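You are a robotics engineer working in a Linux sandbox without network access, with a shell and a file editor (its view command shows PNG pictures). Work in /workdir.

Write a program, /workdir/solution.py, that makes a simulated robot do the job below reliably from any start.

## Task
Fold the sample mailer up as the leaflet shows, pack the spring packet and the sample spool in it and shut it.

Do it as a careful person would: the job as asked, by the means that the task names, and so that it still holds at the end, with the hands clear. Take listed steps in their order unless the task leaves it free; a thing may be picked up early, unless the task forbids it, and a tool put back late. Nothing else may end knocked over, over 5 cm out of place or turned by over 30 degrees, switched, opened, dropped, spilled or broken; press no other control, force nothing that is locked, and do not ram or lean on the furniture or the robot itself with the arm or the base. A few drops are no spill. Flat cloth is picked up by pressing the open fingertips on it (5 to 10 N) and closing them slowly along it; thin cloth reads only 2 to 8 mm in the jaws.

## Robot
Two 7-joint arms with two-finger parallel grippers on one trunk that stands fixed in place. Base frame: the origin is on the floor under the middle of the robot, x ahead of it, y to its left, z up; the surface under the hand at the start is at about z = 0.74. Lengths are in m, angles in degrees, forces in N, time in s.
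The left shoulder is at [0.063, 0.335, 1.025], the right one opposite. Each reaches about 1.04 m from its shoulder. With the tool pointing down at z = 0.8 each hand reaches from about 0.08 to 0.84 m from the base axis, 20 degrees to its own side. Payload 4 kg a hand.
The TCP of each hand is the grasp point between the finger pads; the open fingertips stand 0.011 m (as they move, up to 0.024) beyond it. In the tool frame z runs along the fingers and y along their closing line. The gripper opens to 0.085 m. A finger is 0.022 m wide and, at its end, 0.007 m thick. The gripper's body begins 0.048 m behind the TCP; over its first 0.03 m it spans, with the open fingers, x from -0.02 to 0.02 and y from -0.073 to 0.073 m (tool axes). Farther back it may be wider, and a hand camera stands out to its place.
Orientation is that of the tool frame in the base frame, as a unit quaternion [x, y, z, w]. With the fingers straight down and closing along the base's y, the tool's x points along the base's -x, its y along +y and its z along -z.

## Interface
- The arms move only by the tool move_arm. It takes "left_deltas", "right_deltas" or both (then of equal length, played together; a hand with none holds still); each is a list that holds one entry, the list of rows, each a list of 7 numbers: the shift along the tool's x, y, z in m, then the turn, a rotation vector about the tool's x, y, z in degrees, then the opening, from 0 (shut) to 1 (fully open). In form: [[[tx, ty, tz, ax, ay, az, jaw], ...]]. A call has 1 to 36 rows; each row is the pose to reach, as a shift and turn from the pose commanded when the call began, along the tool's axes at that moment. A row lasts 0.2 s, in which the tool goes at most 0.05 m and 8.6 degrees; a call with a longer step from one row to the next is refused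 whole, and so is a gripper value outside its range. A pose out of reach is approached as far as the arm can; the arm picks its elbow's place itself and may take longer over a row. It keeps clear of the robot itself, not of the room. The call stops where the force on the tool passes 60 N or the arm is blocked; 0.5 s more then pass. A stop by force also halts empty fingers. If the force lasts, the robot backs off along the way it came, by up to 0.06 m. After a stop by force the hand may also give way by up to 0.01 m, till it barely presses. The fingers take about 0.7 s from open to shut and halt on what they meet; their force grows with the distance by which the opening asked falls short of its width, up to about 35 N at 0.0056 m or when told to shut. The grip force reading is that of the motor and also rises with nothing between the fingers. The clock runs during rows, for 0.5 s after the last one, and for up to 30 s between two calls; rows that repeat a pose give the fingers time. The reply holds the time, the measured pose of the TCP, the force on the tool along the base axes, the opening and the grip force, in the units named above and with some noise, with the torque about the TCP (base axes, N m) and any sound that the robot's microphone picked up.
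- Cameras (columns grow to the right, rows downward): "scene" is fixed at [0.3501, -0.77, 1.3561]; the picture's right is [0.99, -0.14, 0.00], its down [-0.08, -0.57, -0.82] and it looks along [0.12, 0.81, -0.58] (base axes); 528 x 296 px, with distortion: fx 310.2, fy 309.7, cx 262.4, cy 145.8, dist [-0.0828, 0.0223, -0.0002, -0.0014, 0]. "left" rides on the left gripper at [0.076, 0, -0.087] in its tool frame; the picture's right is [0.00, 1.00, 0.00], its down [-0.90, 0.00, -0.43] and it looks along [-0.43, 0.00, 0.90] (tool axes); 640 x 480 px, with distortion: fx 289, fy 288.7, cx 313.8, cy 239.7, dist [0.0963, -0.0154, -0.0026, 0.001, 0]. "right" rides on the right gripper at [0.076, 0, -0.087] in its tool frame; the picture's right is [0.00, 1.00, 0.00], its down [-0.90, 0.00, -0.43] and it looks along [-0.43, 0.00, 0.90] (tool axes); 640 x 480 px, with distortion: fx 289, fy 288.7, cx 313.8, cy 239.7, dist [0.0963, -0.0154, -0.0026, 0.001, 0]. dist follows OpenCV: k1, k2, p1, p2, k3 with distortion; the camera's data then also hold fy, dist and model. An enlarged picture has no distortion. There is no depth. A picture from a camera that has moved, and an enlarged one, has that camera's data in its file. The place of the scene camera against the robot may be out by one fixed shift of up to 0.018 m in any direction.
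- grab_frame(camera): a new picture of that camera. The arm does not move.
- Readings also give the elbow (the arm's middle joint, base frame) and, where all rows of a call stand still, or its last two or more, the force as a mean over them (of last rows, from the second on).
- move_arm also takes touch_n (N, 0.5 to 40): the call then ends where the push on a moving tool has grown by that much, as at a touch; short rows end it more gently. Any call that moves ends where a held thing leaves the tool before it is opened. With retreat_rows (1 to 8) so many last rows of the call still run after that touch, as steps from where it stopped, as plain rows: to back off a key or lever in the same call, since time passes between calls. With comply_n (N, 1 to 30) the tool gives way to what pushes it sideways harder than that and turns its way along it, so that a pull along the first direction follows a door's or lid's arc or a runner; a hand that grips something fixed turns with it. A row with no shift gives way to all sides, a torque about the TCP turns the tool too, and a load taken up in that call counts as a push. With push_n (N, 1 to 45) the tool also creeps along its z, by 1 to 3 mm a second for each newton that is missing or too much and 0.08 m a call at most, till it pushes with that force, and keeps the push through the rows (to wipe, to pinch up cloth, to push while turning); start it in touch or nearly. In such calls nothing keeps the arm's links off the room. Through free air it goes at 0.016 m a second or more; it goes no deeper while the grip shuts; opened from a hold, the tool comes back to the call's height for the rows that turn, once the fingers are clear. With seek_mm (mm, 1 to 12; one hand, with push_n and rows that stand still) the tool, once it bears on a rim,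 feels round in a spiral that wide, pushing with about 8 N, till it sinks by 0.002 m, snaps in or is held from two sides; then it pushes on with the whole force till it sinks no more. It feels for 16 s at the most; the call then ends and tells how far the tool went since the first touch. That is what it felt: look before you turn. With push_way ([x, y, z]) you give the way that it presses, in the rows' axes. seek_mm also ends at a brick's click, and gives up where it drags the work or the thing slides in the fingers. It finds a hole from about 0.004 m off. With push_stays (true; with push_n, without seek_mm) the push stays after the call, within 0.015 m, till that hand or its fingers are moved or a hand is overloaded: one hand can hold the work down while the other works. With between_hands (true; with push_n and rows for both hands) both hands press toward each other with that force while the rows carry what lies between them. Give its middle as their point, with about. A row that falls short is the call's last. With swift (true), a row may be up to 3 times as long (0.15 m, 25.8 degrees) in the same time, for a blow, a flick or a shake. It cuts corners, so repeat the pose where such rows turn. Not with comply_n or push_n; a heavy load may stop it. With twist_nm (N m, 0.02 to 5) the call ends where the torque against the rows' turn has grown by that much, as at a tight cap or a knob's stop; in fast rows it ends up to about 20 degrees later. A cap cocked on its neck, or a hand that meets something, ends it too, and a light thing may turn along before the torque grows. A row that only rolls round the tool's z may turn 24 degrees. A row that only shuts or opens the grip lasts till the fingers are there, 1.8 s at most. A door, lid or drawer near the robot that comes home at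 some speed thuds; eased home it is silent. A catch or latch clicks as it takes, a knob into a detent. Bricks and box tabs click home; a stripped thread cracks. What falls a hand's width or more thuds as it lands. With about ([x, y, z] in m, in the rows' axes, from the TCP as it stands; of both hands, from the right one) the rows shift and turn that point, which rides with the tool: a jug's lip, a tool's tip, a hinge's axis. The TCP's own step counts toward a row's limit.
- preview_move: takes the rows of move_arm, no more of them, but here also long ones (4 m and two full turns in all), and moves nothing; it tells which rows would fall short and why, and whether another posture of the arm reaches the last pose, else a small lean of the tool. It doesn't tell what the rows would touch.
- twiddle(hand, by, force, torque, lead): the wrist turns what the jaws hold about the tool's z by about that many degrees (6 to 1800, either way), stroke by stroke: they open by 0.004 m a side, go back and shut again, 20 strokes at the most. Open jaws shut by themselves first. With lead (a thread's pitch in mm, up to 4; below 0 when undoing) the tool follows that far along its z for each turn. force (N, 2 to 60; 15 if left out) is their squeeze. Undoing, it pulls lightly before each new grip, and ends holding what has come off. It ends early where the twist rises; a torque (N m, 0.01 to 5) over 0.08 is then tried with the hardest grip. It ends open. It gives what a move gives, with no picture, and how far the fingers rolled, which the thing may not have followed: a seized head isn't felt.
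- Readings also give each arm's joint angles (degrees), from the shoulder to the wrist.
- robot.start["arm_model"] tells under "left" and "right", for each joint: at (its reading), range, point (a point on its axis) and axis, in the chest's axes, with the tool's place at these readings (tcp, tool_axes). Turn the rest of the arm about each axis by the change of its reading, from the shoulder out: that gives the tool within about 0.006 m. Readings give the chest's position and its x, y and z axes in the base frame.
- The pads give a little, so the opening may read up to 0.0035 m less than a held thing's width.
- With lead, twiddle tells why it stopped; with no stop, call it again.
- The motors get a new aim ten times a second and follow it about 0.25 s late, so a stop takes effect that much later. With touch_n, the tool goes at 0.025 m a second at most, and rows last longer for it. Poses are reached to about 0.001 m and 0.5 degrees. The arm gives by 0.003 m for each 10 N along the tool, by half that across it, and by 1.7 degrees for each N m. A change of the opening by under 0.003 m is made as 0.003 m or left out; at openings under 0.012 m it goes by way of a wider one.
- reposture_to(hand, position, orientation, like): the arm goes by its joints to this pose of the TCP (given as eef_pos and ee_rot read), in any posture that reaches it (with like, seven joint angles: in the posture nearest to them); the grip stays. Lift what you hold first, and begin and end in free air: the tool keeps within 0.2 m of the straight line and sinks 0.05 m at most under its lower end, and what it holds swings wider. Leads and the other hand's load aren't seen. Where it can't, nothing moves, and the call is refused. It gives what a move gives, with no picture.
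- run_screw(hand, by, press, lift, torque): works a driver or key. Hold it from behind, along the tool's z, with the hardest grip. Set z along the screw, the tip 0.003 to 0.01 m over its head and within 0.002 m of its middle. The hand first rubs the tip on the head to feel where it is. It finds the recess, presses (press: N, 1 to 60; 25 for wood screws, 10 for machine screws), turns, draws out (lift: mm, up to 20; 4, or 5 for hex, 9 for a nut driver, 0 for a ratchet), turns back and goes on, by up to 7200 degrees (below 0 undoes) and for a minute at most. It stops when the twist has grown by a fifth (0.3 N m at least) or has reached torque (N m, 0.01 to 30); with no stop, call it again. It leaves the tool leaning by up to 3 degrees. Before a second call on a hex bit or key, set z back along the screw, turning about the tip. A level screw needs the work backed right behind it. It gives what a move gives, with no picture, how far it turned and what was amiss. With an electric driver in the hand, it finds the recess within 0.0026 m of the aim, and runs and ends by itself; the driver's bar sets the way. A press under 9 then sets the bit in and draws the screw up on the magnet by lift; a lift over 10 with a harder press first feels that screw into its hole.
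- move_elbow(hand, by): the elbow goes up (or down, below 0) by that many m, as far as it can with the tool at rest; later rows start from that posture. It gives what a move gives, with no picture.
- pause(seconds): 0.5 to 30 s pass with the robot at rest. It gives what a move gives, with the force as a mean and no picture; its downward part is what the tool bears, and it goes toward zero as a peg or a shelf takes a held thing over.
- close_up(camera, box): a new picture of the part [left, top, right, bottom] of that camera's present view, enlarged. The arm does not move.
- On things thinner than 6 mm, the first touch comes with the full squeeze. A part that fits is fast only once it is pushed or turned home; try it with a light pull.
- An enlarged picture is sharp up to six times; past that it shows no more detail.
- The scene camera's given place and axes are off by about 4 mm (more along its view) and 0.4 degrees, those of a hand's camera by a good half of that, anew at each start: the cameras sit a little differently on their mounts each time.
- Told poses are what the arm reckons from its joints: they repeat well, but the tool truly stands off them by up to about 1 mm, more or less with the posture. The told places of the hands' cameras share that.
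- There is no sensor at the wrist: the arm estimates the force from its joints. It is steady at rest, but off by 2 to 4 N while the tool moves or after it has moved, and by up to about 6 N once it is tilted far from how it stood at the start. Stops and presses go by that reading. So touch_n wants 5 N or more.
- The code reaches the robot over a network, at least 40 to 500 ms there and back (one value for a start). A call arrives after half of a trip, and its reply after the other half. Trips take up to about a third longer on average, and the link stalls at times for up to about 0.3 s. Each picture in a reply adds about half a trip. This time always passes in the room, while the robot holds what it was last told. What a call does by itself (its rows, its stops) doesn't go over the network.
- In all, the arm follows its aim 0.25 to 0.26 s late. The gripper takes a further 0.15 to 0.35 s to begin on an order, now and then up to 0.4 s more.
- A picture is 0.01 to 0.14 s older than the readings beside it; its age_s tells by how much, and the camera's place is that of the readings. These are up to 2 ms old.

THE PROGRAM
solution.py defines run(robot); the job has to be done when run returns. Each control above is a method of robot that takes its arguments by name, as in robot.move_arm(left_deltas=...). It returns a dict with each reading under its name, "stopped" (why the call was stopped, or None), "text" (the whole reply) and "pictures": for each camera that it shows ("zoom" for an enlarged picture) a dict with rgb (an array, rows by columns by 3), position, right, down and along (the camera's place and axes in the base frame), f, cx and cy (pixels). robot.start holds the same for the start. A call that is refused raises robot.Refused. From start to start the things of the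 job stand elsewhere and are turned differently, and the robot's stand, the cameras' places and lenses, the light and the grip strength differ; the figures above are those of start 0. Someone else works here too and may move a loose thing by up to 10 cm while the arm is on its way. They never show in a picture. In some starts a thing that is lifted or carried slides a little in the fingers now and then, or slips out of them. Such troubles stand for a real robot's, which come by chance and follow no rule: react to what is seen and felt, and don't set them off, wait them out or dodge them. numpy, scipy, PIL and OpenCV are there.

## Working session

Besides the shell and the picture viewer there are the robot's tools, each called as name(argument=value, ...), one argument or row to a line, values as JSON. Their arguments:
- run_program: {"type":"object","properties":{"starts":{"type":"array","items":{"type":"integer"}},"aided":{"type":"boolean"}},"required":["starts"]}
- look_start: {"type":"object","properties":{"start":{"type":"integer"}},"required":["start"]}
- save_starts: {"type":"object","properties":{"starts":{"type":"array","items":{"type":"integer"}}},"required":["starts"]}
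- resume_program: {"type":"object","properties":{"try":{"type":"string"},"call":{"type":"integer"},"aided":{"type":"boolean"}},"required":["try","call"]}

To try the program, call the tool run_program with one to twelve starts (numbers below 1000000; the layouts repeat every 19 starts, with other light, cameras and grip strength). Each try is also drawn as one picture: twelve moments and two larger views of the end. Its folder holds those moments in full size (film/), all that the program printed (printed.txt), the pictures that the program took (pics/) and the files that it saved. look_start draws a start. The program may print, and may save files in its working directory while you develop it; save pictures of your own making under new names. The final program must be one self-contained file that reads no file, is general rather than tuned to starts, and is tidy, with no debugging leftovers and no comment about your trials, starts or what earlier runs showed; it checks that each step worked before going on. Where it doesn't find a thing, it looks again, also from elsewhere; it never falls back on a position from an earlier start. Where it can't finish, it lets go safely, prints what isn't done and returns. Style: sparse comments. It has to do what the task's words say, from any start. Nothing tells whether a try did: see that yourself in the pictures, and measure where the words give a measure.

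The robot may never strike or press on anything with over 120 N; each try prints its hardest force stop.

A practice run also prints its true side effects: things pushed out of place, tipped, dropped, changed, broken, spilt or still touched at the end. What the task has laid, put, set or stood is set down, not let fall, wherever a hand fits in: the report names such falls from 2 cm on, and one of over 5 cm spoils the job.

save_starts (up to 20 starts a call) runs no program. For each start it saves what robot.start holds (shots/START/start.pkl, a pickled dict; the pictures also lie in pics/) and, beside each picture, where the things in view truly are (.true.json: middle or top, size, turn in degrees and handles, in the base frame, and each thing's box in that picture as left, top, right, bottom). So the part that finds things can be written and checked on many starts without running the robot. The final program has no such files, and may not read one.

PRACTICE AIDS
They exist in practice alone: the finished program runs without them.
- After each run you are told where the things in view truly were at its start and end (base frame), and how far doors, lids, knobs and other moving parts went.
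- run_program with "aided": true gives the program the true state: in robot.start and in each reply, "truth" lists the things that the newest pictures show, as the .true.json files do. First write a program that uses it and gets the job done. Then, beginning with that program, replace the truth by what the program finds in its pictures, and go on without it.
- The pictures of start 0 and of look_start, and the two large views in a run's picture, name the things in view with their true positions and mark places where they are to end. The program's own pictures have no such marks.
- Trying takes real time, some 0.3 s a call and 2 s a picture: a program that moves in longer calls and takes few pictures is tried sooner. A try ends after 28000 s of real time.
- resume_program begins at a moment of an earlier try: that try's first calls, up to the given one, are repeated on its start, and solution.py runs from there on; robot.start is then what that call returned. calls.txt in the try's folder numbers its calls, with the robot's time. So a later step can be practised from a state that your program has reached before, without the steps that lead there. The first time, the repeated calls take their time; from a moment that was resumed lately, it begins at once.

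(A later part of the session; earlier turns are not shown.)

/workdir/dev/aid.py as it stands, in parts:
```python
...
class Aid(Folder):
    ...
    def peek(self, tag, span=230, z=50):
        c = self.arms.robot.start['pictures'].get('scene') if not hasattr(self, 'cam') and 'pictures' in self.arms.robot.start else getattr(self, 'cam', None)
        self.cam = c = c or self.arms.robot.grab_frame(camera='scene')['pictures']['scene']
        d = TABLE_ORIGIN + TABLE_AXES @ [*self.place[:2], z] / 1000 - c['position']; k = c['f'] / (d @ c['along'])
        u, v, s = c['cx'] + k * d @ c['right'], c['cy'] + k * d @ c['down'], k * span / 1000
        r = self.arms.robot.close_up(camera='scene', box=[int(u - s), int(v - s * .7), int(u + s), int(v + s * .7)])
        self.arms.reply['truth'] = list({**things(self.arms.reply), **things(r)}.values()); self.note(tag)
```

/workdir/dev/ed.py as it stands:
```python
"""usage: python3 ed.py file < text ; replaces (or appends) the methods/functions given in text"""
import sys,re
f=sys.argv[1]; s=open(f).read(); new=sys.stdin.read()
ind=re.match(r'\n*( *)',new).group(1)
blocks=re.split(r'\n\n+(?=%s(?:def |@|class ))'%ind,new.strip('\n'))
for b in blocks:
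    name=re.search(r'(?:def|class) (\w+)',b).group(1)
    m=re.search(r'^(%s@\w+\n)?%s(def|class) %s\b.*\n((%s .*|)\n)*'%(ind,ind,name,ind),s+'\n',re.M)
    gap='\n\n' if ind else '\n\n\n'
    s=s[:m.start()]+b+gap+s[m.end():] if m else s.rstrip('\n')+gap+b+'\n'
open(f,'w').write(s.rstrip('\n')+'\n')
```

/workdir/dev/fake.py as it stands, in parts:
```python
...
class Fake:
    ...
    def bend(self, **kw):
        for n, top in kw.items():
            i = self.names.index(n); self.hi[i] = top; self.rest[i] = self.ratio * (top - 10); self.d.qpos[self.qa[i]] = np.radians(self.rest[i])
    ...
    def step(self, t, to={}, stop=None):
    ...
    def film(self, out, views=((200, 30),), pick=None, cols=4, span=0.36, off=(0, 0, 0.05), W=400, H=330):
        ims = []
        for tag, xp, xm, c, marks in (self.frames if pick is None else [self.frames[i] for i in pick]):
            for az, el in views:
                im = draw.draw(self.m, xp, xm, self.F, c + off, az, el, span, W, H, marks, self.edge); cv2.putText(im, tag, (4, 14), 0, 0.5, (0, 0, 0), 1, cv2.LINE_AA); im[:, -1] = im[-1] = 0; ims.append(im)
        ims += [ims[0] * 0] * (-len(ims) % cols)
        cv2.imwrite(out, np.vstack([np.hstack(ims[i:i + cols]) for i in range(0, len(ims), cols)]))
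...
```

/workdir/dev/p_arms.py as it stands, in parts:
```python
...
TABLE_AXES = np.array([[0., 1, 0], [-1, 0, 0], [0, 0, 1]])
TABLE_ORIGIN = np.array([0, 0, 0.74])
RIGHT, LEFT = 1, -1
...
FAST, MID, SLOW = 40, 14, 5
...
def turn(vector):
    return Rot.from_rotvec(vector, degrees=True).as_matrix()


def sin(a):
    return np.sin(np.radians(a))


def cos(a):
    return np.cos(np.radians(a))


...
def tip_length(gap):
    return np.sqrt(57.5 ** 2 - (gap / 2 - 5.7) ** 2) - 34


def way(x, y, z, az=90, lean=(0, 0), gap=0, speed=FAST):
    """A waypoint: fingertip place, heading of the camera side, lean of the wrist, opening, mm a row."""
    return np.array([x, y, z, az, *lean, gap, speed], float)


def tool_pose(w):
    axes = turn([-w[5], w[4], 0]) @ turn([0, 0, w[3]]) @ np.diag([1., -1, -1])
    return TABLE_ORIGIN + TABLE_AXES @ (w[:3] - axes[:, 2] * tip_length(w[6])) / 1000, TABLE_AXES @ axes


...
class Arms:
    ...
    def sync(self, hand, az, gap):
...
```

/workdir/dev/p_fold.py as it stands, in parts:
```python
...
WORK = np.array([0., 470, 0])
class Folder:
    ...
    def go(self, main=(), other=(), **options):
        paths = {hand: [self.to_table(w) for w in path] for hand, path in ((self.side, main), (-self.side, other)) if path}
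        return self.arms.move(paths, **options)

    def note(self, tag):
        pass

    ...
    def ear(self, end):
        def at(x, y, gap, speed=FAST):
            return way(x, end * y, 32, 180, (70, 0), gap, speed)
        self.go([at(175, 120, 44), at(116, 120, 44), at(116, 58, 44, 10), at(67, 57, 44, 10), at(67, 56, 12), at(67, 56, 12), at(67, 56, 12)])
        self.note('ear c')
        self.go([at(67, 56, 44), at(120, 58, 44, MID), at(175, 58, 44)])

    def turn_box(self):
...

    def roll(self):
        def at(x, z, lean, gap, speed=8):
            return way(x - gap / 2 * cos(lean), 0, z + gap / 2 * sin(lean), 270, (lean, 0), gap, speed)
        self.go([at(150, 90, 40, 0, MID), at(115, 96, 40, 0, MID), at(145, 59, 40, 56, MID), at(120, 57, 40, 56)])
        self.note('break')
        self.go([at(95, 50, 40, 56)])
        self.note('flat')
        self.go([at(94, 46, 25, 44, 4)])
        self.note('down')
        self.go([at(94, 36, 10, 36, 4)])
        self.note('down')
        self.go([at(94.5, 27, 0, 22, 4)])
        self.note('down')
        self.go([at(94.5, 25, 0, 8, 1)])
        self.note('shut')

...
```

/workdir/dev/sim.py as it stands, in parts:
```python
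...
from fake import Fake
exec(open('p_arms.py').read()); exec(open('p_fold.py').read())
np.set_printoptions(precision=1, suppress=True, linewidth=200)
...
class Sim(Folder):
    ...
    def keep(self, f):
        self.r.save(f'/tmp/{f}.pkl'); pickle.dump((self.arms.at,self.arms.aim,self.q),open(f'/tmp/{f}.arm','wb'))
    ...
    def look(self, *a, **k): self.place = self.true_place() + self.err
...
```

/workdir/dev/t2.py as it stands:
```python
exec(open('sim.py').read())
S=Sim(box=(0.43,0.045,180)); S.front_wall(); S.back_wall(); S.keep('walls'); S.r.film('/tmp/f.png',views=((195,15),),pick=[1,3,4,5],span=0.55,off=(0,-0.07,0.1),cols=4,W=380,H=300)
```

```bash
cd /workdir/dev; python3 ed.py p_fold.py <<'EOF'
    def square_walls(self):
        def at(x, y, z, gap, speed=FAST):
            return way(x, y, z, 0, (-84, 0), gap, speed)
        self.go(other=[at(-170, 0, 95, 85), at(-76, 3, 90, 85), at(-76, 3, 62, 85, 8), at(-76, 1, 56, 45, 2), at(-76, 0, 46, 10, 2), at(-76, 0, 46, 10)])
        self.note('stops')
        self.go(other=[at(-76, 0, 47, 19), at(-76, 0, 47, 19)])
        self.note('squared')
EOF
cat > t5.py <<'EOF'
exec(open('sim.py').read())
for err,st,B in (((0,0,0),1,125),((0,3,0),1,125),((0,-3,0),1,125),((0,0,0),0.6,125),((0,0,0),1.5,125),((0,0,0),1,110),((0,0,0),1,150)):
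    print('==',err,st,B)
    S=Sim('raised',err=err,stiff=st); S.side=LEFT; S.r.bend(B=B); S.r.step(.3); S.note('0'); S.look(); S.square_walls()
EOF
python3 t5.py | grep -v '^      now  |' | sed 's/lfe=.*off/off/; s/hands.*//' | cut -c1-170
```

```text
== (0, 0, 0) 1 125
0 t=1 F=71 B=59 off [-0. -0. -0.] tilt 0 peak 0 
stops t=9 F=93 B=59 off [-0.1  1.8  0.2] tilt 0 peak 30 
      now base/lfe:12 base/rfe:6 rO/rfe:5 rfe/R.b_finger:28 | was rfe/R.b_pad:9 rbe/R.a_pad:15 rbe/R.a_finger:15
squared t=10 F=93 B=59 off [-0.1  1.7  0.2] tilt 0 peak 27 
      now base/lfe:7 base/rfe:3 rO/rfe:3 rfe/R.b_finger:27 | was 
== (0, 3, 0) 1 125
0 t=1 F=71 B=59 off [-0. -0. -0.] tilt 0 peak 0 
stops t=9 F=71 B=93 off [-0.1 -0.6 -0.1] tilt 0 peak 30 
      now base/lbe:15 rO/rbe:6 rbe/R.a_finger:28 | was rbe/R.a_pad:20 rfe/R.b_pad:5 rfe/R.b_finger:8
squared t=10 F=68 B=93 off [-0.  -0.5 -0. ] tilt 0 peak 27 
      now base/lbe:8 rfe/R.b_finger:1 rO/rbe:3 rbe/R.a_finger:26 | was 
== (0, -3, 0) 1 125
0 t=1 F=71 B=59 off [-0. -0. -0.] tilt 0 peak 0 
stops t=9 F=93 B=59 off [-0.   1.3  0.1] tilt 0 peak 30 
      now base/lfe:15 rO/rfe:6 rfe/R.b_finger:28 | was rfe/R.b_pad:14 rbe/R.a_pad:11 rbe/R.a_finger:12
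squared t=10 F=93 B=59 off [0.  1.3 0.1] tilt 0 peak 27 
      now base/lfe:9 rO/rfe:3 rfe/R.b_finger:27 | was 
== (0, 0, 0) 0.6 125
0 t=1 F=71 B=55 off [-0. -0. -0.] tilt 0 peak 0 
stops t=9 F=93 B=56 off [-0.2  2.5  0.2] tilt 0 peak 30 
      now base/lfe:16 rO/rfe:6 rfe/R.b_finger:28 | was rbe/R.a_pad:16 rfe/R.b_pad:9 rbe/R.a_finger:15
squared t=10 F=93 B=56 off [-0.2  2.5  0.2] tilt 0 peak 27 
      now base/lfe:10 rO/rfe:4 rfe/R.b_finger:27 | was 
== (0, 0, 0) 1.5 125
0 t=1 F=71 B=61 off [-0.  0.  0.] tilt 0 peak 0 
stops t=9 F=93 B=61 off [-0.1  1.6  0.3] tilt 0 peak 30 
      now base/lfe:11 base/rfe:5 rO/rfe:5 rfe/R.b_finger:28 | was rfe/R.b_pad:9 rbe/R.a_pad:15 rbe/R.a_finger:14
squared t=10 F=93 B=61 off [-0.1  1.6  0.3] tilt 0 peak 27 
      now base/lfe:7 base/rfe:3 rO/rfe:3 rfe/R.b_finger:27 | was 
== (0, 0, 0) 1 110
0 t=1 F=71 B=50 off [-0. -0. -0.] tilt 0 peak 0 
stops t=9 F=93 B=50 off [-0.2  1.8  0.3] tilt 0 peak 30 
      now base/lfe:12 base/rfe:6 rO/rfe:5 rfe/R.b_finger:28 | was rbe/R.a_pad:19 rfe/R.b_pad:9 rbe/R.a_finger:15
squared t=10 F=93 B=50 off [-0.2  1.8  0.3] tilt 0 peak 27 
      now base/lfe:7 base/rfe:3 rO/rfe:3 rfe/R.b_finger:27 | was 
== (0, 0, 0) 1 150
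0 t=1 F=71 B=75 off [-0. -0. -0.] tilt 0 peak 0 
stops t=9 F=71 B=93 off [ -0.6 -12.2  -0.6] tilt 0 peak 37 
      now base/lbe:18 base/rbe:3 rO/rbe:7 rbe/R.a_pad:34 | was rfe/R.b_pad:13 rW/R.a_finger:2
squared t=10 F=71 B=93 off [ -0.5 -12.2  -0.7] tilt 0 peak 33 
      now base/lbe:13 rO/rbe:5 rbe/R.a_pad:33 | was 
```

```bash
cd /workdir/dev
cp p_fold.py p_fold_old.py
python3 - <<'EOF'
s=open('p_fold.py').read()
a=s.index('    def square_walls(self):'); b=s.index('    def roll(self):')
open('p_fold.py','w').write(s[:a]+s[b:])
EOF
python3 ed.py p_arms.py <<'EOF'
def tool_pose(w):
    axes = tool_axes(w)
    return TABLE_ORIGIN + TABLE_AXES @ (w[:3] - axes[:, 2] * tip_length(w[6])) / 1000, TABLE_AXES @ axes
EOF
python3 - <<'EOF'
s=open('p_arms.py').read()
s=s.replace('def tool_pose(w):','''def fork(*args, **kwargs):
    """A waypoint that places the tip of the finger on the tool's +y side."""
    w = way(*args, **kwargs)
    w[:3] -= tool_axes(w)[:, 1] * w[6] / 2
    return w


def tool_axes(w):
    return turn([-w[5], w[4], 0]) @ turn([0, 0, w[3]]) @ np.diag([1., -1, -1])


def tool_pose(w):''')
open('p_arms.py','w').write(s)
EOF
python3 ed.py p_fold.py <<'EOF'
    @staticmethod
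    def anchor(gap, tilt=0):
        return way(-90, 22, -16, 270, (-tilt, -15), gap, 8)

    def swap(self):
        self.side = -self.side
        self.go([way(40, -56.5, 36, 0, (25, 0))], [way(-150, -20, 100, 270, (-10, -15), 30), way(-90, 10, 85, 270, (0, -15), 30), way(-90, 22, 14, 270, (0, -15), 30), self.anchor(30)])
        self.go([way(40, -56.5, 36, 0, (25, 0), 50), way(60, -56.5, 90, 0, (25, 0), 50), way(230, -40, 90, 90, (30, 0), 44), way(200, 100, 50, 180, (70, 0), 44)])
        self.note('swapped')

    def hold_back_wall(self):
        def at(x, y, z, speed=FAST):
            return way(x, y, z, 180, (70, 0), 0, speed)
        self.go([at(190, 60, 50), at(170, 140, 55), at(50, 125, 52), at(50, 68, 52, 10)])
        self.go(other=[self.anchor(0)] * 3)
        self.note('held')
        self.go([at(50, 100, 52), at(180, 100, 52)])
        self.note('held')

    def raise_side(self):
        def at(x, z, lean, speed=MID):
            return way(x, 0, z, 270, (lean, 0), 0, speed)
        self.go([at(255, 60, 55, FAST), at(245, 11, 55, FAST)], [self.anchor(0, 8)])
        self.go([at(213, 9, 55)])
        self.note('under')
        self.go(other=[self.anchor(0)])
        self.go([at(95 + 112 * cos(a) + 7 * sin(a), 112 * sin(a) - 6 * cos(a), 50) for a in (20, 40, 60, 80, 92)])
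        self.note('up')
        self.go([at(150, 95, 45), at(195, 65, 40)])
        self.note('rest')

    def roll(self):
        def over(x, y, z, speed=8):
            return fork(x, y, z, 188, (22, -40), 57, speed)
        self.go([over(215, -25, 70, FAST), over(160, -25, 92, MID), over(112, -30, 96, MID), over(92, -28, 94), over(83, -19, 91)])
        self.note('break')
        self.go([over(66, -17, 79, 4)])
        self.note('66')
        self.go([over(62, -15, 68, 4), over(62, -15, 56, 4)])
        self.note('flat')
        self.go([fork(62, -15, 55, 205, (25, -35), 80, 10), fork(62, -15, 53, 250, (30, -15), 72, 10), fork(62, -15, 52, 270, (25, -5), 42, 10)])
        self.note('pivot')
        self.go([fork(62, -13, 40, 270, (10, -5), 35, 4)])
        self.note('down')
        self.go([fork(73, -10, 27, 270, (0, -5), 22, 4)])
        self.note('down')
        self.go([way(90, -10, 25, 270, (0, -5), 0)] * 3)
        self.note('shut')
EOF
cat > t3.py <<'EOF'
exec(open('sim.py').read())
S=Sim('walls'); S.quiet=True; S.turn_box(); S.ear(1); S.ear(-1); S.keep('ears')
EOF
python3 t3.py
cat > t4.py <<'EOF'
exec(open('sim.py').read())
S=Sim('ears'); S.place=WORK.copy()
S.swap(); S.ear(1); S.ear(-1); S.hold_back_wall(); S.raise_side(); S.keep('raised'); S.roll(); S.keep('one')
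S.r.film('/tmp/f.png',views=((160,25),),span=0.45,off=(0,0.0,0.06),cols=4,W=400,H=260,pick=[0,3,5,6,8,9,10,11])
EOF
python3 t4.py | cut -c1-230
```

```text
swapped t=17 F=71 B=69 rfe=85 rbe=85 K=44 off [-0.6  0.2 -0. ] tilt 0 peak 36 hands 64 arms 158  
      now base/R.a_pad:19 rO/R.b_pad:17 | was F/L.a_pad:35 F/L.b_pad:34
ear c t=22 F=71 B=85 rfe=85 lbe=166 rbe=85 K=44 off [-0.5 -0.1  0.2] tilt 0 peak 36 hands 999 arms 414  
      now base/R.a_pad:19 B/L.b_pad:3 lbe/L.a_pad:3 rO/R.b_pad:17 | was lbe/L.a_finger:4
ear c t=29 F=85 B=69 lfe=166 rfe=85 lbe=86 rbe=85 K=44 off [-0.6  0.3 -0. ] tilt 0 peak 36 hands 999 arms 398  
      now base/R.a_pad:18 F/L.a_pad:3 L.b_pad/lfe:3 rO/R.b_pad:17 | was B/L.b_pad:2 lbe/L.a_pad:2 L.b_finger/lfe:3
held t=37 F=71 B=92 lfe=86 rfe=85 lbe=86 rbe=92 lW=34 K=41 off [ 1.4 -6.9  3.4] tilt 0 peak 36 hands 999 arms 397  
      now base/R.a_pad:19 base/R.b_pad:6 lW/L.a_coupler:3 rbe/R.a_pad:44 rbe/R.b_pad:32 rO/R.b_pad:11 | was F/L.a_pad:2 L.b_pad/lfe:1 rO/R.b_pad:18 B/L.a_finger:4
held t=38 F=71 B=92 lfe=86 rfe=85 lbe=86 rbe=93 lW=14 K=43 off [ 1.4 -6.7  3.3] tilt 0 peak 36 hands 999 arms 407  
      now base/R.a_pad:13 base/R.b_pad:8 rbe/R.a_pad:40 rbe/R.b_pad:40 rO/R.b_pad:13 | was 
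under t=43 F=71 B=91 lfe=86 rfe=85 lbe=86 rbe=92 rO=7 lW=14 K=44 off [ 2.3 -6.5  3.3] tilt 7 peak 38 hands 999 arms 525  
      now rbe/R.a_pad:37 rbe/R.b_pad:36 rO/R.b_pad:36 | was base/R.b_pad:8
up t=47 F=71 B=91 lfe=88 rfe=85 lbe=89 rbe=93 lO=85 lT=3 lI=2 L=-2 lW=75 K=44 off [ 2.4 -6.7  3.4] tilt 1 peak 37 hands 999 arms 340  
      now base/R.a_pad:21 base/R.b_pad:3 lI/lW:2 rbe/R.a_pad:39 rbe/R.b_pad:39 lI/L.a_pad:4 rO/R.b_pad:8 | was lI/L.b_finger:4 rO/R.b_pad:31 base/R.b_pad:8 lI/L.a_pad:10
rest t=50 F=71 B=91 lfe=86 rfe=85 lbe=86 rbe=93 lO=40 lW=36 K=44 off [ 2.4 -6.7  3.4] tilt 0 peak 37 hands 999 arms 347  
      now base/R.a_pad:13 base/R.b_pad:8 rbe/R.a_pad:38 rbe/R.b_pad:38 rO/R.b_pad:13 | was lI/L.a_pad:3
break t=55 F=71 B=90 lfe=92 rfe=85 lbe=90 rbe=93 lO=91 lT=5 L=-2 lW=90 K=44 off [ 4.9 -4.4  2.5] tilt 0 peak 37 hands 109 arms 147  {'left': (36, [-3, 66, -68, 145, 137, 83, -60])}
      now base/R.a_pad:15 base/R.b_pad:7 lI/lW:8 lO/lbe:9 rbe/R.a_pad:22 rbe/R.b_pad:34 lI/L.b_pad:19 rO/R.b_pad:12 | was rbe/R.a_pad:47
66 t=57 F=70 B=90 lfe=96 rfe=85 lbe=90 rbe=93 lO=91 lT=8 lI=-2 lW=90 K=44 off [11.2 -3.3  2.9] tilt 0 peak 41 hands 108 arms 148  {'left': (17, [1, 67, -65, 145, 138, 84, -61])}
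      now base/R.a_pad:19 base/R.b_pad:8 L.a_pad/lfe:1 lI/lW:14 lO/lbe:20 rbe/R.a_pad:19 rbe/R.b_pad:30 lO/L.a_pad:4 lI/L.b_pad:35 rO/R.b_pad:8 | was rbe/R.a_pad:45 rbe/R.b_pad:47
flat t=59 F=69 B=89 lfe=96 rfe=85 lbe=90 rbe=94 lO=91 lT=10 lI=-4 lW=90 K=44 off [12.1 -3.1  3. ] tilt 0 peak 59 hands 108 arms 150  {'left': (10, [3, 71, -61, 145, 143, 86, -63])}
      now base/R.a_pad:18 base/R.b_pad:9 L.a_pad/lfe:1 lI/lW:11 lO/lbe:30 rbe/R.a_pad:23 rbe/R.b_pad:36 lO/L.a_pad:7 lI/L.b_pad:41 rO/R.b_pad:8 | was rbe/R.a_pad:46
pivot t=62 F=71 B=89 lfe=91 rfe=85 lbe=90 rbe=96 lO=91 lT=8 lI=-3 lW=90 K=44 off [16.3 -6.   5.1] tilt 0 peak 57 hands 999 arms 168  {'left': (0, [-19, 65, -63, 139, 140, 49, -9])}
      now base/R.a_pad:26 base/R.b_pad:7 lI/lW:3 lO/lbe:30 rbe/R.a_pad:48 rbe/R.b_pad:51 lT/L.b_pad:11 lI/L.b_finger:23 rO/R.b_pad:5 | was lI/L.b_pad:47 rO/R.b_pad:8 lT/L.b_pad:28
down t=63 F=71 B=89 lfe=92 rfe=85 lbe=98 rbe=96 lO=91 lT=19 lI=-5 L=-7 lW=122 K=44 off [16.6 -6.   5.1] tilt 0 peak 57 hands 106 arms 113  
      now base/R.a_pad:18 base/R.b_pad:5 lI/lW:4 lO/lbe:30 rbe/R.a_pad:26 rbe/R.b_pad:39 lI/L.b_finger:38 rO/R.b_pad:4 | was base/R.b_pad:8 lI/L.b_coupler:8
down t=64 F=71 B=86 lfe=96 rfe=85 lbe=123 rbe=96 lO=92 lT=22 lI=1 L=-6 lW=141 K=44 off [16.7 -6.   5.2] tilt 0 peak 54 hands 89 arms 45  
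      now base/R.a_pad:10 lI/lW:5 lO/lbe:42 rbe/R.a_pad:23 rbe/R.b_pad:44 lO/L.b_finger:7 lT/L.b_finger:14 lI/L.b_coupler:5 lI/L.b_finger:9 | was base/R.a_pad:17 base/R.b_pad:4 lT/L.b_finger:26 lI/L.b_finger:36 rO/R.b_pad:3
shut t=66 F=71 B=85 lfe=96 rfe=85 lbe=112 rbe=97 lO=92 lT=24 lI=10 L=-5 lW=150 K=44 off [16.5 -6.2  5.3] tilt 0 peak 41 hands 90 arms 36  
      now base/R.a_pad:19 base/R.b_pad:6 lI/lW:3 lO/lbe:9 rbe/R.a_pad:32 rbe/R.b_pad:39 lO/L.b_finger:1 lT/L.b_finger:10 lI/L.b_coupler:6 | was lI/L.b_finger:15
```

View /tmp/f.png

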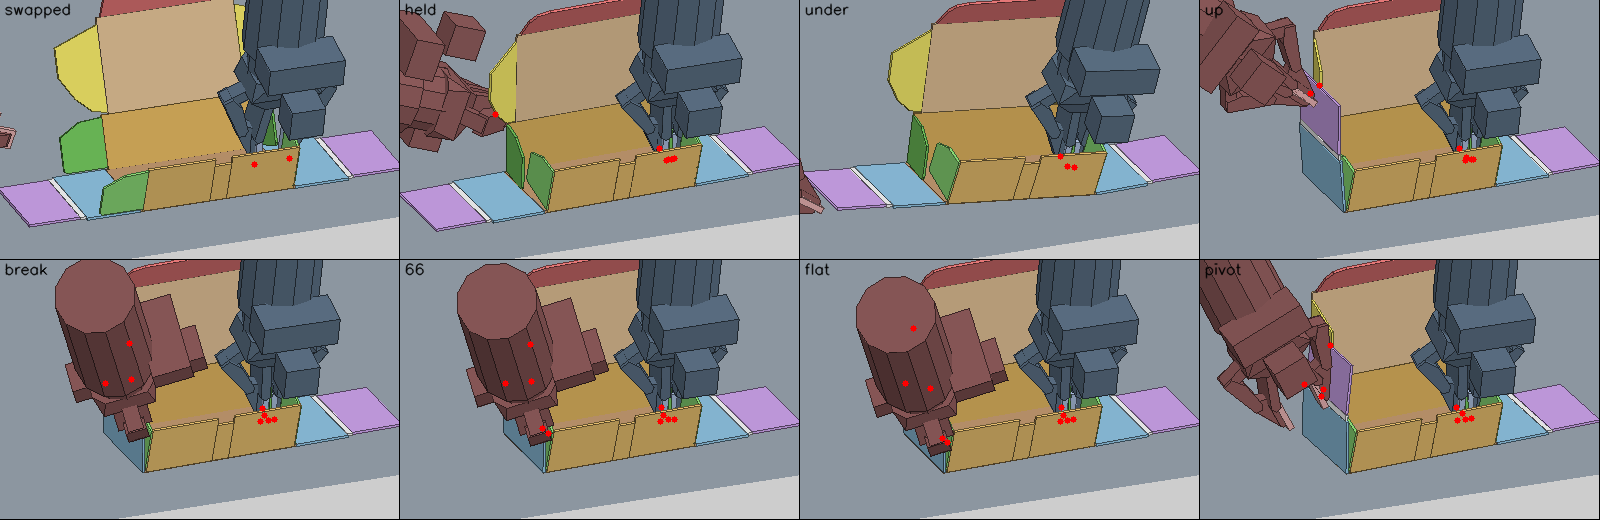

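```bash
cd /workdir/dev; sed -i 's/^WORK = .*/WORK = np.array([0., 500, 0])/' p_fold.py
python3 - <<'EOF'
s=open('p_fold.py').read()
a=s.index('    def hold_back_wall(self):')
open('p_fold.py','w').write(s[:a].rstrip()+'\n')
EOF
python3 ed.py p_fold.py <<'EOF'
    def ear(self, end, clamp=False):
        def at(x, y, gap, speed=FAST):
            return way(x, end * y, 32, 180, (70, 0), gap, speed)
        self.go([at(175, 120, 44), at(116, 120, 44), at(116, 58, 44, 10), at(67, 57, 44, 10)] + [at(67, 55, 12)] * 3)
        self.note('ear c')
        if clamp:
            self.go(other=[self.anchor(0)] * 3)
        self.go([at(67, 56, 44), at(120, 58, 44, MID), at(175, 58, 44)])

    def roll(self):
        def over(x, y, z, speed=8):
            return fork(x, y, z, 185, (20, -32), 71, speed)
        self.go([fork(205, -10, 70, 225, (30, -10), 71), fork(160, -10, 92, 205, (25, -20), 71, MID), over(112, -14, 96, MID), over(92, -12, 94), over(83, -3, 91)])
        self.note('break')
        self.go([over(66, 0, 79, 4)])
        self.note('66')
        self.go([over(62, 2, 68, 4), over(62, 2, 58, 4)])
        self.note('flat')
        self.go([fork(62, 0, 57, 205, (25, -22), 85, 10), fork(62, -4, 54, 250, (28, -12), 80, 10), fork(62, -6, 52, 270, (25, -5), 42, 10)])
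        self.note('pivot')
        self.go([fork(62, -8, 40, 270, (10, -5), 35, 4)])
        self.note('down')
        self.go([fork(73, -8, 27, 270, (0, -5), 22, 4)])
        self.note('down')
        self.go([way(90, -8, 25, 270, (0, -5), 0)] * 3)
        self.note('shut')
EOF
python3 t3.py
cat > t4.py <<'EOF'
exec(open('sim.py').read())
S=Sim('ears'); S.place=WORK.copy()
S.swap(); S.ear(-1); S.ear(1,True); S.raise_side(); S.keep('raised'); S.roll(); S.keep('one')
S.r.film('/tmp/f.png',views=((160,25),),span=0.45,off=(0,0.0,0.06),cols=4,W=400,H=260,pick=[6,8,9,12])
EOF
python3 t4.py | cut -c1-230
```

```text
swapped t=17 F=71 B=69 rfe=85 rbe=84 K=44 off [-0.6  0.2 -0. ] tilt 0 peak 36 hands 64 arms 159  
      now base/R.a_pad:19 rO/R.b_pad:17 | was F/L.a_pad:35 F/L.b_pad:34
ear c t=23 F=85 B=69 lfe=166 rfe=85 rbe=84 K=44 off [-0.7  0.6 -0.2] tilt 0 peak 36 hands 999 arms 398  
      now base/R.a_pad:18 F/L.a_pad:3 L.b_pad/lfe:3 rO/R.b_pad:17 | was L.b_finger/lfe:3 L.b_pad/lfe:7
ear c t=30 F=71 B=86 lfe=86 rfe=85 lbe=165 rbe=84 K=44 off [-0.6  0.2 -0. ] tilt 0 peak 36 hands 999 arms 398  
      now base/R.a_pad:19 B/L.b_pad:4 lbe/L.a_pad:3 rO/R.b_pad:17 | was F/L.a_pad:2 L.b_pad/lfe:1 lbe/L.a_finger:2
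under t=39 F=71 B=83 lfe=86 rfe=85 lbe=86 rbe=89 rO=7 K=44 off [-0.2 -0.2  0.1] tilt 7 peak 38 hands 999 arms 414  
      now rbe/R.a_pad:42 rbe/R.b_pad:43 rO/R.b_pad:36 | was base/R.a_pad:19 B/L.b_pad:3 lbe/L.a_pad:3 base/R.b_pad:6 lW/L.cam:3 lI/L.a_pad:1
up t=43 F=71 B=84 lfe=88 rfe=85 lbe=89 rbe=90 lO=87 lT=4 lI=3 K=44 off [-0.8 -0.   0. ] tilt 0 peak 37 hands 999 arms 340  
      now base/R.a_pad:19 base/R.b_pad:4 rbe/R.a_pad:43 rbe/R.b_pad:43 lI/L.a_pad:1 rO/R.b_pad:11 | was lI/L.b_finger:4 rO/R.b_pad:33
rest t=45 F=71 B=84 lfe=86 rfe=85 lbe=86 rbe=90 lO=41 K=44 off [-0.7 -0.  -0. ] tilt 0 peak 36 hands 999 arms 348  
      now base/R.a_pad:15 base/R.b_pad:7 rbe/R.a_pad:24 rbe/R.b_pad:22 rO/R.b_pad:13 | was rbe/R.a_pad:46 rbe/R.b_pad:46 lI/L.a_pad:1
break t=50 F=83 B=83 lfe=92 rfe=85 lbe=92 rbe=91 lO=91 lT=5 lI=4 K=44 off [ 4.1 -2.6  2. ] tilt 0 peak 38 hands 93 arms 137  {'left': (0, [-18, 64, -76, 139, 124, 65, -41])}
      now base/R.a_pad:18 base/R.b_pad:6 L.a_pad/lfe:18 lO/lbe:1 rbe/R.a_pad:41 rbe/R.b_pad:38 lI/L.b_pad:2 rO/R.b_pad:9 | was 
66 t=52 F=83 B=83 lfe=102 rfe=88 lbe=101 rbe=93 lO=92 lT=7 lI=5 K=44 off [10.6 -2.8  3.5] tilt 0 peak 43 hands 89 arms 127  
      now base/R.a_pad:22 base/R.b_pad:7 lO/lfe:1 L.a_pad/lfe:30 rfe/R.b_link:3 lO/lbe:2 rbe/R.a_pad:33 rbe/R.b_pad:32 lI/L.b_pad:4 rO/R.b_pad:6 | was 
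flat t=53 F=78 B=82 lfe=113 rfe=85 lbe=121 rbe=94 lO=95 lT=8 lI=4 K=44 off [12.4 -2.9  3.9] tilt 0 peak 51 hands 88 arms 128  
      now base/R.a_pad:19 base/R.b_pad:4 lO/lfe:4 L.a_pad/lfe:29 lO/lbe:24 rbe/R.a_pad:37 rbe/R.b_pad:38 lO/L.a_pad:2 lI/L.b_pad:8 rO/R.b_pad:4 | was rfe/R.b_link:3 lO/L.a_pad:5
pivot t=56 F=65 B=78 lfe=118 rfe=85 lbe=118 rbe=95 lO=96 lT=76 lI=5 K=44 off [11.9 -3.9  4.4] tilt 0 peak 39 hands 89 arms 144  
      now base/R.a_pad:22 base/R.b_pad:7 lI/lfe:16 lO/lbe:10 lI/lbe:2 rbe/R.a_pad:32 rbe/R.b_pad:44 lI/L.b_pad:24 rO/R.b_pad:6 | was L.a_pad/lfe:12 lT/L.b_pad:8
down t=57 F=65 B=78 lfe=122 rfe=85 lbe=122 rbe=95 lO=97 lT=76 lI=7 K=44 off [11.7 -4.1  4.5] tilt 0 peak 44 hands 75 arms 124  
      now base/R.a_pad:23 base/R.b_pad:8 lI/lfe:21 lO/lbe:31 lI/lbe:19 rbe/R.a_pad:32 rbe/R.b_pad:44 lI/L.b_pad:42 rO/R.b_pad:7 | was 
down t=59 F=64 B=78 lfe=118 rfe=85 lbe=114 rbe=95 lO=93 lT=79 lI=7 K=44 off [11.4 -4.3  4.6] tilt 0 peak 66 hands 61 arms 77  
      now base/R.a_pad:24 base/R.b_pad:8 lI/lfe:52 lI/lbe:10 rbe/R.a_pad:29 rbe/R.b_pad:31 lI/L.b_pad:64 rO/R.b_pad:7 | was 
shut t=60 F=62 B=78 lfe=79 rfe=85 lbe=86 rbe=95 lO=71 lT=85 lI=9 K=44 off [11.3 -4.4  4.6] tilt 0 peak 72 hands 66 arms 87  
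      now base/R.a_pad:23 base/R.b_pad:7 lO/lfe:8 lI/lfe:66 rbe/R.a_pad:29 rbe/R.b_pad:30 lI/L.a_pad:29 lI/L.b_pad:39 rO/R.b_pad:6 | was 
```

```bash
cd /workdir/dev; python3 ed.py p_fold.py <<'EOF'
    def ear(self, end, clamp=False):
        def at(x, y, gap, speed=FAST):
            return way(x, end * y, 32, 180, (70, 0), gap, speed)
        self.go([at(175, 120, 44), at(116, 120, 44), at(116, 58, 44, 10), at(69, 57, 44, 10)] + [at(71, 53, 12)] * 3)
        self.note('ear c')
        if clamp:
            self.go(other=[self.anchor(0)] * 3)
        self.go([at(72, 56, 44), at(120, 58, 44, MID), at(175, 58, 44)])

    def roll(self):
        def over(x, y, z, speed=8, gap=71):
            return fork(x, y, z, 168, (15, -32), gap, speed)
        self.go([fork(205, -20, 70, 225, (30, -10), 85), fork(160, -25, 92, 190, (22, -20), 85, MID), over(112, -25, 96, MID, 85), over(108, -3, 94, 4), over(83, -2, 91)])
        self.note('break')
        self.go([over(66, 0, 79, 4)])
        self.note('66')
        self.go([over(62, 1, 68, 4), over(62, 1, 58, 4)])
        self.note('flat')
        self.go([fork(62, 0, 57, 205, (25, -22), 85, 10), fork(62, -4, 54, 250, (28, -12), 80, 10), fork(62, -6, 52, 270, (25, -5), 42, 10)])
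        self.note('pivot')
        self.go([fork(62, -8, 40, 270, (10, -5), 35, 4)])
        self.note('down')
        self.go([fork(73, -8, 27, 270, (0, -5), 22, 4)])
        self.note('down')
        self.go([way(90, -8, 25, 270, (0, -5), 0)] * 3)
        self.note('shut')
EOF
python3 t4.py | cut -c1-230 | tail -n +5
```

```text
ear c t=30 F=71 B=89 lfe=85 rfe=85 lbe=163 rbe=84 K=44 off [-0.6  0.2 -0. ] tilt 0 peak 36 hands 999 arms 402  
      now base/R.a_pad:18 B/L.b_pad:4 lbe/L.a_pad:3 rO/R.b_pad:17 | was F/L.a_pad:2 L.b_pad/lfe:2 lbe/L.a_finger:2
under t=39 F=71 B=87 lfe=85 rfe=85 lbe=85 rbe=89 rO=7 K=44 off [-0.1 -0.   0.1] tilt 7 peak 38 hands 999 arms 419  
      now rbe/R.a_pad:37 rbe/R.b_pad:38 rO/R.b_pad:36 | was base/R.a_pad:19 B/L.b_pad:4 lbe/L.a_pad:3 base/R.b_pad:7 lI/L.a_pad:1
up t=43 F=71 B=87 lfe=88 rfe=85 lbe=89 rbe=90 lO=87 lT=4 lI=3 K=44 off [-0.7  0.1  0. ] tilt 0 peak 37 hands 999 arms 340  
      now base/R.a_pad:19 base/R.b_pad:4 rbe/R.a_pad:36 rbe/R.b_pad:36 lI/L.a_pad:1 rO/R.b_pad:11 | was lI/L.b_finger:4 rO/R.b_pad:33
rest t=45 F=71 B=87 lfe=85 rfe=85 lbe=85 rbe=90 lO=41 K=44 off [-0.7  0.1  0. ] tilt 0 peak 36 hands 999 arms 348  
      now base/R.a_pad:15 base/R.b_pad:6 rbe/R.a_pad:38 rbe/R.b_pad:38 rO/R.b_pad:13 | was lI/L.a_pad:1
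break t=51 F=84 B=86 lfe=94 rfe=85 lbe=97 rbe=90 lO=91 lT=21 lI=8 K=44 off [-0.1  1.1 -0.5] tilt 0 peak 37 hands 51 arms 101  {'left': (0, [-11, 61, -75, 139, 119, 68, -61])}
      now base/R.a_pad:21 base/R.b_pad:3 F/L.a_pad:3 lO/lfe:2 rfe/R.b_link:3 lO/lbe:4 rbe/R.a_pad:21 rbe/R.b_pad:26 lI/L.b_pad:5 rO/R.b_pad:10 | was base/R.b_pad:7 rbe/R.a_pad:45 rbe/R.b_pad:46 F/L.a_pad:9
66 t=53 F=84 B=86 lfe=91 rfe=85 lbe=92 rbe=89 lO=91 lT=56 lI=6 K=44 off [ 0.1  1.6 -0.7] tilt 0 peak 36 hands 33 arms 91  
      now base/R.a_pad:18 base/R.b_pad:6 F/L.a_pad:4 lO/lfe:1 rfe/R.b_link:3 lO/lbe:2 rbe/R.a_pad:20 rbe/R.b_pad:25 lI/L.b_pad:3 rO/R.b_pad:12 | was rbe/R.a_pad:44 rbe/R.b_pad:45
flat t=55 F=84 B=86 lfe=92 rfe=85 lbe=92 rbe=89 lO=91 lT=98 lI=8 K=44 off [ 0.1  1.8 -0.8] tilt 0 peak 37 hands 27 arms 92  
      now base/R.a_pad:15 base/R.b_pad:7 F/L.a_pad:1 lT/lfe:14 rfe/R.b_link:3 lO/lbe:2 rbe/R.a_pad:40 rbe/R.b_pad:41 lI/L.b_pad:10 rO/R.b_pad:12 | was F/L.a_pad:3
pivot t=58 F=84 B=86 lfe=90 rfe=85 lbe=90 rbe=89 lO=90 lT=100 lI=14 K=44 off [ 0.1  1.9 -0.9] tilt 0 peak 36 hands 32 arms 110  
      now base/R.a_pad:15 base/R.b_pad:6 lO/lfe:2 lT/lfe:9 rfe/R.b_link:4 rbe/R.a_pad:36 rbe/R.b_pad:37 lI/L.b_pad:5 rO/R.b_pad:12 | was lI/L.b_pad:10
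down t=59 F=84 B=86 lfe=90 rfe=85 lbe=90 rbe=89 lO=90 lT=100 lI=34 K=44 off [ 0.1  1.8 -0.9] tilt 0 peak 36 hands 66 arms 112  
      now base/R.a_pad:15 base/R.b_pad:6 lO/lfe:1 lT/lfe:6 rfe/R.b_link:4 rbe/R.a_pad:36 rbe/R.b_pad:36 lI/L.b_pad:4 rO/R.b_pad:12 | was lI/L.b_pad:7
down t=61 F=84 B=85 lfe=89 rfe=85 lbe=89 rbe=89 lO=90 lT=100 lI=63 K=44 off [ 0.1  1.8 -0.9] tilt 0 peak 37 hands 55 arms 45  
      now base/R.a_pad:15 base/R.b_pad:6 lO/lfe:1 lT/lfe:5 rfe/R.b_link:3 rbe/R.a_pad:36 rbe/R.b_pad:36 lO/L.a_pad:4 lI/L.b_pad:3 rO/R.b_pad:12 | was 
shut t=62 F=84 B=85 lfe=89 rfe=85 lbe=89 rbe=89 lO=90 lT=100 lI=81 K=44 off [ 0.1  1.8 -0.8] tilt 0 peak 36 hands 59 arms 35 LOCK 
      now base/R.a_pad:16 base/R.b_pad:6 lO/lfe:1 lT/lfe:8 lI/lfe:6 rfe/R.b_link:3 lO/lbe:1 lI/lbe:7 rbe/R.a_pad:35 rbe/R.b_pad:35 lO/L.a_pad:34 lI/L.b_pad:34 rO/R.b_pad:12 | was 
```

```bash
cd /workdir/dev; python3 ed.py p_fold.py <<'EOF'
    @staticmethod
    def anchor(gap, tilt=0):
        return way(-90, 28, -16, 270, (-tilt, -14), gap, 8)

    def swap(self):
        self.side = -self.side
        self.go([way(40, -56.5, 36, 0, (25, 0))], [way(-150, -20, 100, 270, (-10, -14), 30), way(-90, 14, 85, 270, (0, -14), 30), way(-90, 28, 14, 270, (0, -14), 30), self.anchor(30)])
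        self.go([way(40, -56.5, 36, 0, (25, 0), 50), way(60, -56.5, 90, 0, (25, 0), 50), way(230, -40, 90, 90, (30, 0), 44), way(200, 100, 50, 180, (70, 0), 44)])
        self.note('swapped')
EOF
sed -i 's/over(108, -3, 94, 4), over(83, -2, 91)/over(108, -2, 94, 4), over(83, 0, 91)/; s/over(66, 0, 79, 4)/over(66, 2, 79, 4)/; s/over(62, 1, 68, 4), over(62, 1, 58, 4)/over(62, 3, 68, 4), over(62, 3, 60, 4)/' p_fold.py
python3 t4.py | cut -c1-230 | tail -n 14
cat > e7.py <<'EOF'
def run(robot):
    S = Aid(robot); S.side=RIGHT; S.place=WORK.copy(); S.arms.sync(LEFT,180,0); S.arms.sync(RIGHT,180,44)
    S.go(other=[way(-40,-56.5,36.4,180)]); S.note('begin')
    S.swap(); S.ear(-1); S.ear(1,True); S.raise_side(); S.peek('raised'); S.roll()
    S.go([way(90,-8,25,270,(0,-5),gap=40)]*3); S.note('open')
EOF
cat p_arms.py p_fold.py aid.py e7.py > ../solution.py
```

```text
break t=51 F=88 B=86 lfe=91 rfe=85 lbe=91 rbe=90 lO=91 lT=25 lI=8 K=44 off [-0.4  0.5 -0.2] tilt 1 peak 37 hands 49 arms 96  {'left': (0, [-11, 61, -75, 139, 119, 68, -61])}
      now base/R.a_pad:23 base/R.b_pad:2 F/L.a_pad:1 lO/lfe:4 lO/lbe:2 rbe/R.a_pad:42 rbe/R.b_pad:43 lI/L.b_pad:5 rO/R.b_pad:9 | was base/R.b_pad:7
66 t=53 F=90 B=85 lfe=90 rfe=85 lbe=90 rbe=90 lO=91 lT=58 lI=6 K=44 off [-0.3  0.7 -0.3] tilt 0 peak 36 hands 31 arms 86  
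      now base/R.a_pad:15 base/R.b_pad:7 F/L.a_pad:2 lO/lfe:1 lO/lbe:1 rbe/R.a_pad:36 rbe/R.b_pad:36 lI/L.b_pad:3 rO/R.b_pad:13 | was 
flat t=55 F=90 B=85 lfe=90 rfe=85 lbe=90 rbe=90 lO=90 lT=100 lI=5 K=44 off [-0.2  0.8 -0.3] tilt 0 peak 36 hands 27 arms 86  
      now base/R.a_pad:15 base/R.b_pad:7 F/L.a_pad:2 lO/lfe:1 lO/lbe:1 rbe/R.a_pad:35 rbe/R.b_pad:36 lI/L.b_pad:6 rO/R.b_pad:13 | was 
pivot t=58 F=85 B=85 lfe=90 rfe=85 lbe=90 rbe=90 lO=90 lT=103 lI=10 K=44 off [-0.2  0.8 -0.3] tilt 0 peak 36 hands 31 arms 105  
      now base/R.a_pad:16 base/R.b_pad:7 lO/lfe:1 lT/lfe:3 lO/lbe:1 lT/lbe:4 rbe/R.a_pad:35 rbe/R.b_pad:35 lI/L.b_pad:5 rO/R.b_pad:13 | was lI/L.b_pad:8
down t=59 F=86 B=85 lfe=90 rfe=85 lbe=90 rbe=90 lO=90 lT=105 lI=27 K=44 off [-0.2  0.8 -0.3] tilt 0 peak 36 hands 66 arms 108  
      now base/R.a_pad:17 base/R.b_pad:8 lO/lfe:1 lT/lfe:4 lO/lbe:2 lT/lbe:7 rbe/R.a_pad:35 rbe/R.b_pad:35 lI/L.b_pad:4 rO/R.b_pad:13 | was lI/L.b_pad:10
down t=60 F=85 B=85 lfe=89 rfe=85 lbe=89 rbe=90 lO=90 lT=104 lI=58 K=44 off [-0.2  0.8 -0.3] tilt 0 peak 36 hands 55 arms 44  
      now base/R.a_pad:16 base/R.b_pad:7 lO/lfe:1 lT/lfe:2 lT/lbe:2 rbe/R.a_pad:35 rbe/R.b_pad:35 lO/L.a_pad:4 lI/L.b_pad:3 rO/R.b_pad:13 | was lI/L.b_pad:7
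shut t=62 F=85 B=85 lfe=89 rfe=85 lbe=89 rbe=90 lO=90 lT=102 lI=79 K=44 off [-0.2  0.8 -0.3] tilt 0 peak 36 hands 59 arms 35 LOCK 
      now base/lI:4 base/R.a_pad:15 base/R.b_pad:7 lO/lfe:1 lT/lfe:4 lI/lfe:6 lO/lbe:1 lI/lbe:7 rbe/R.a_pad:35 rbe/R.b_pad:35 lO/L.a_pad:34 lI/L.b_pad:33 rO/R.b_pad:12 | was 
```

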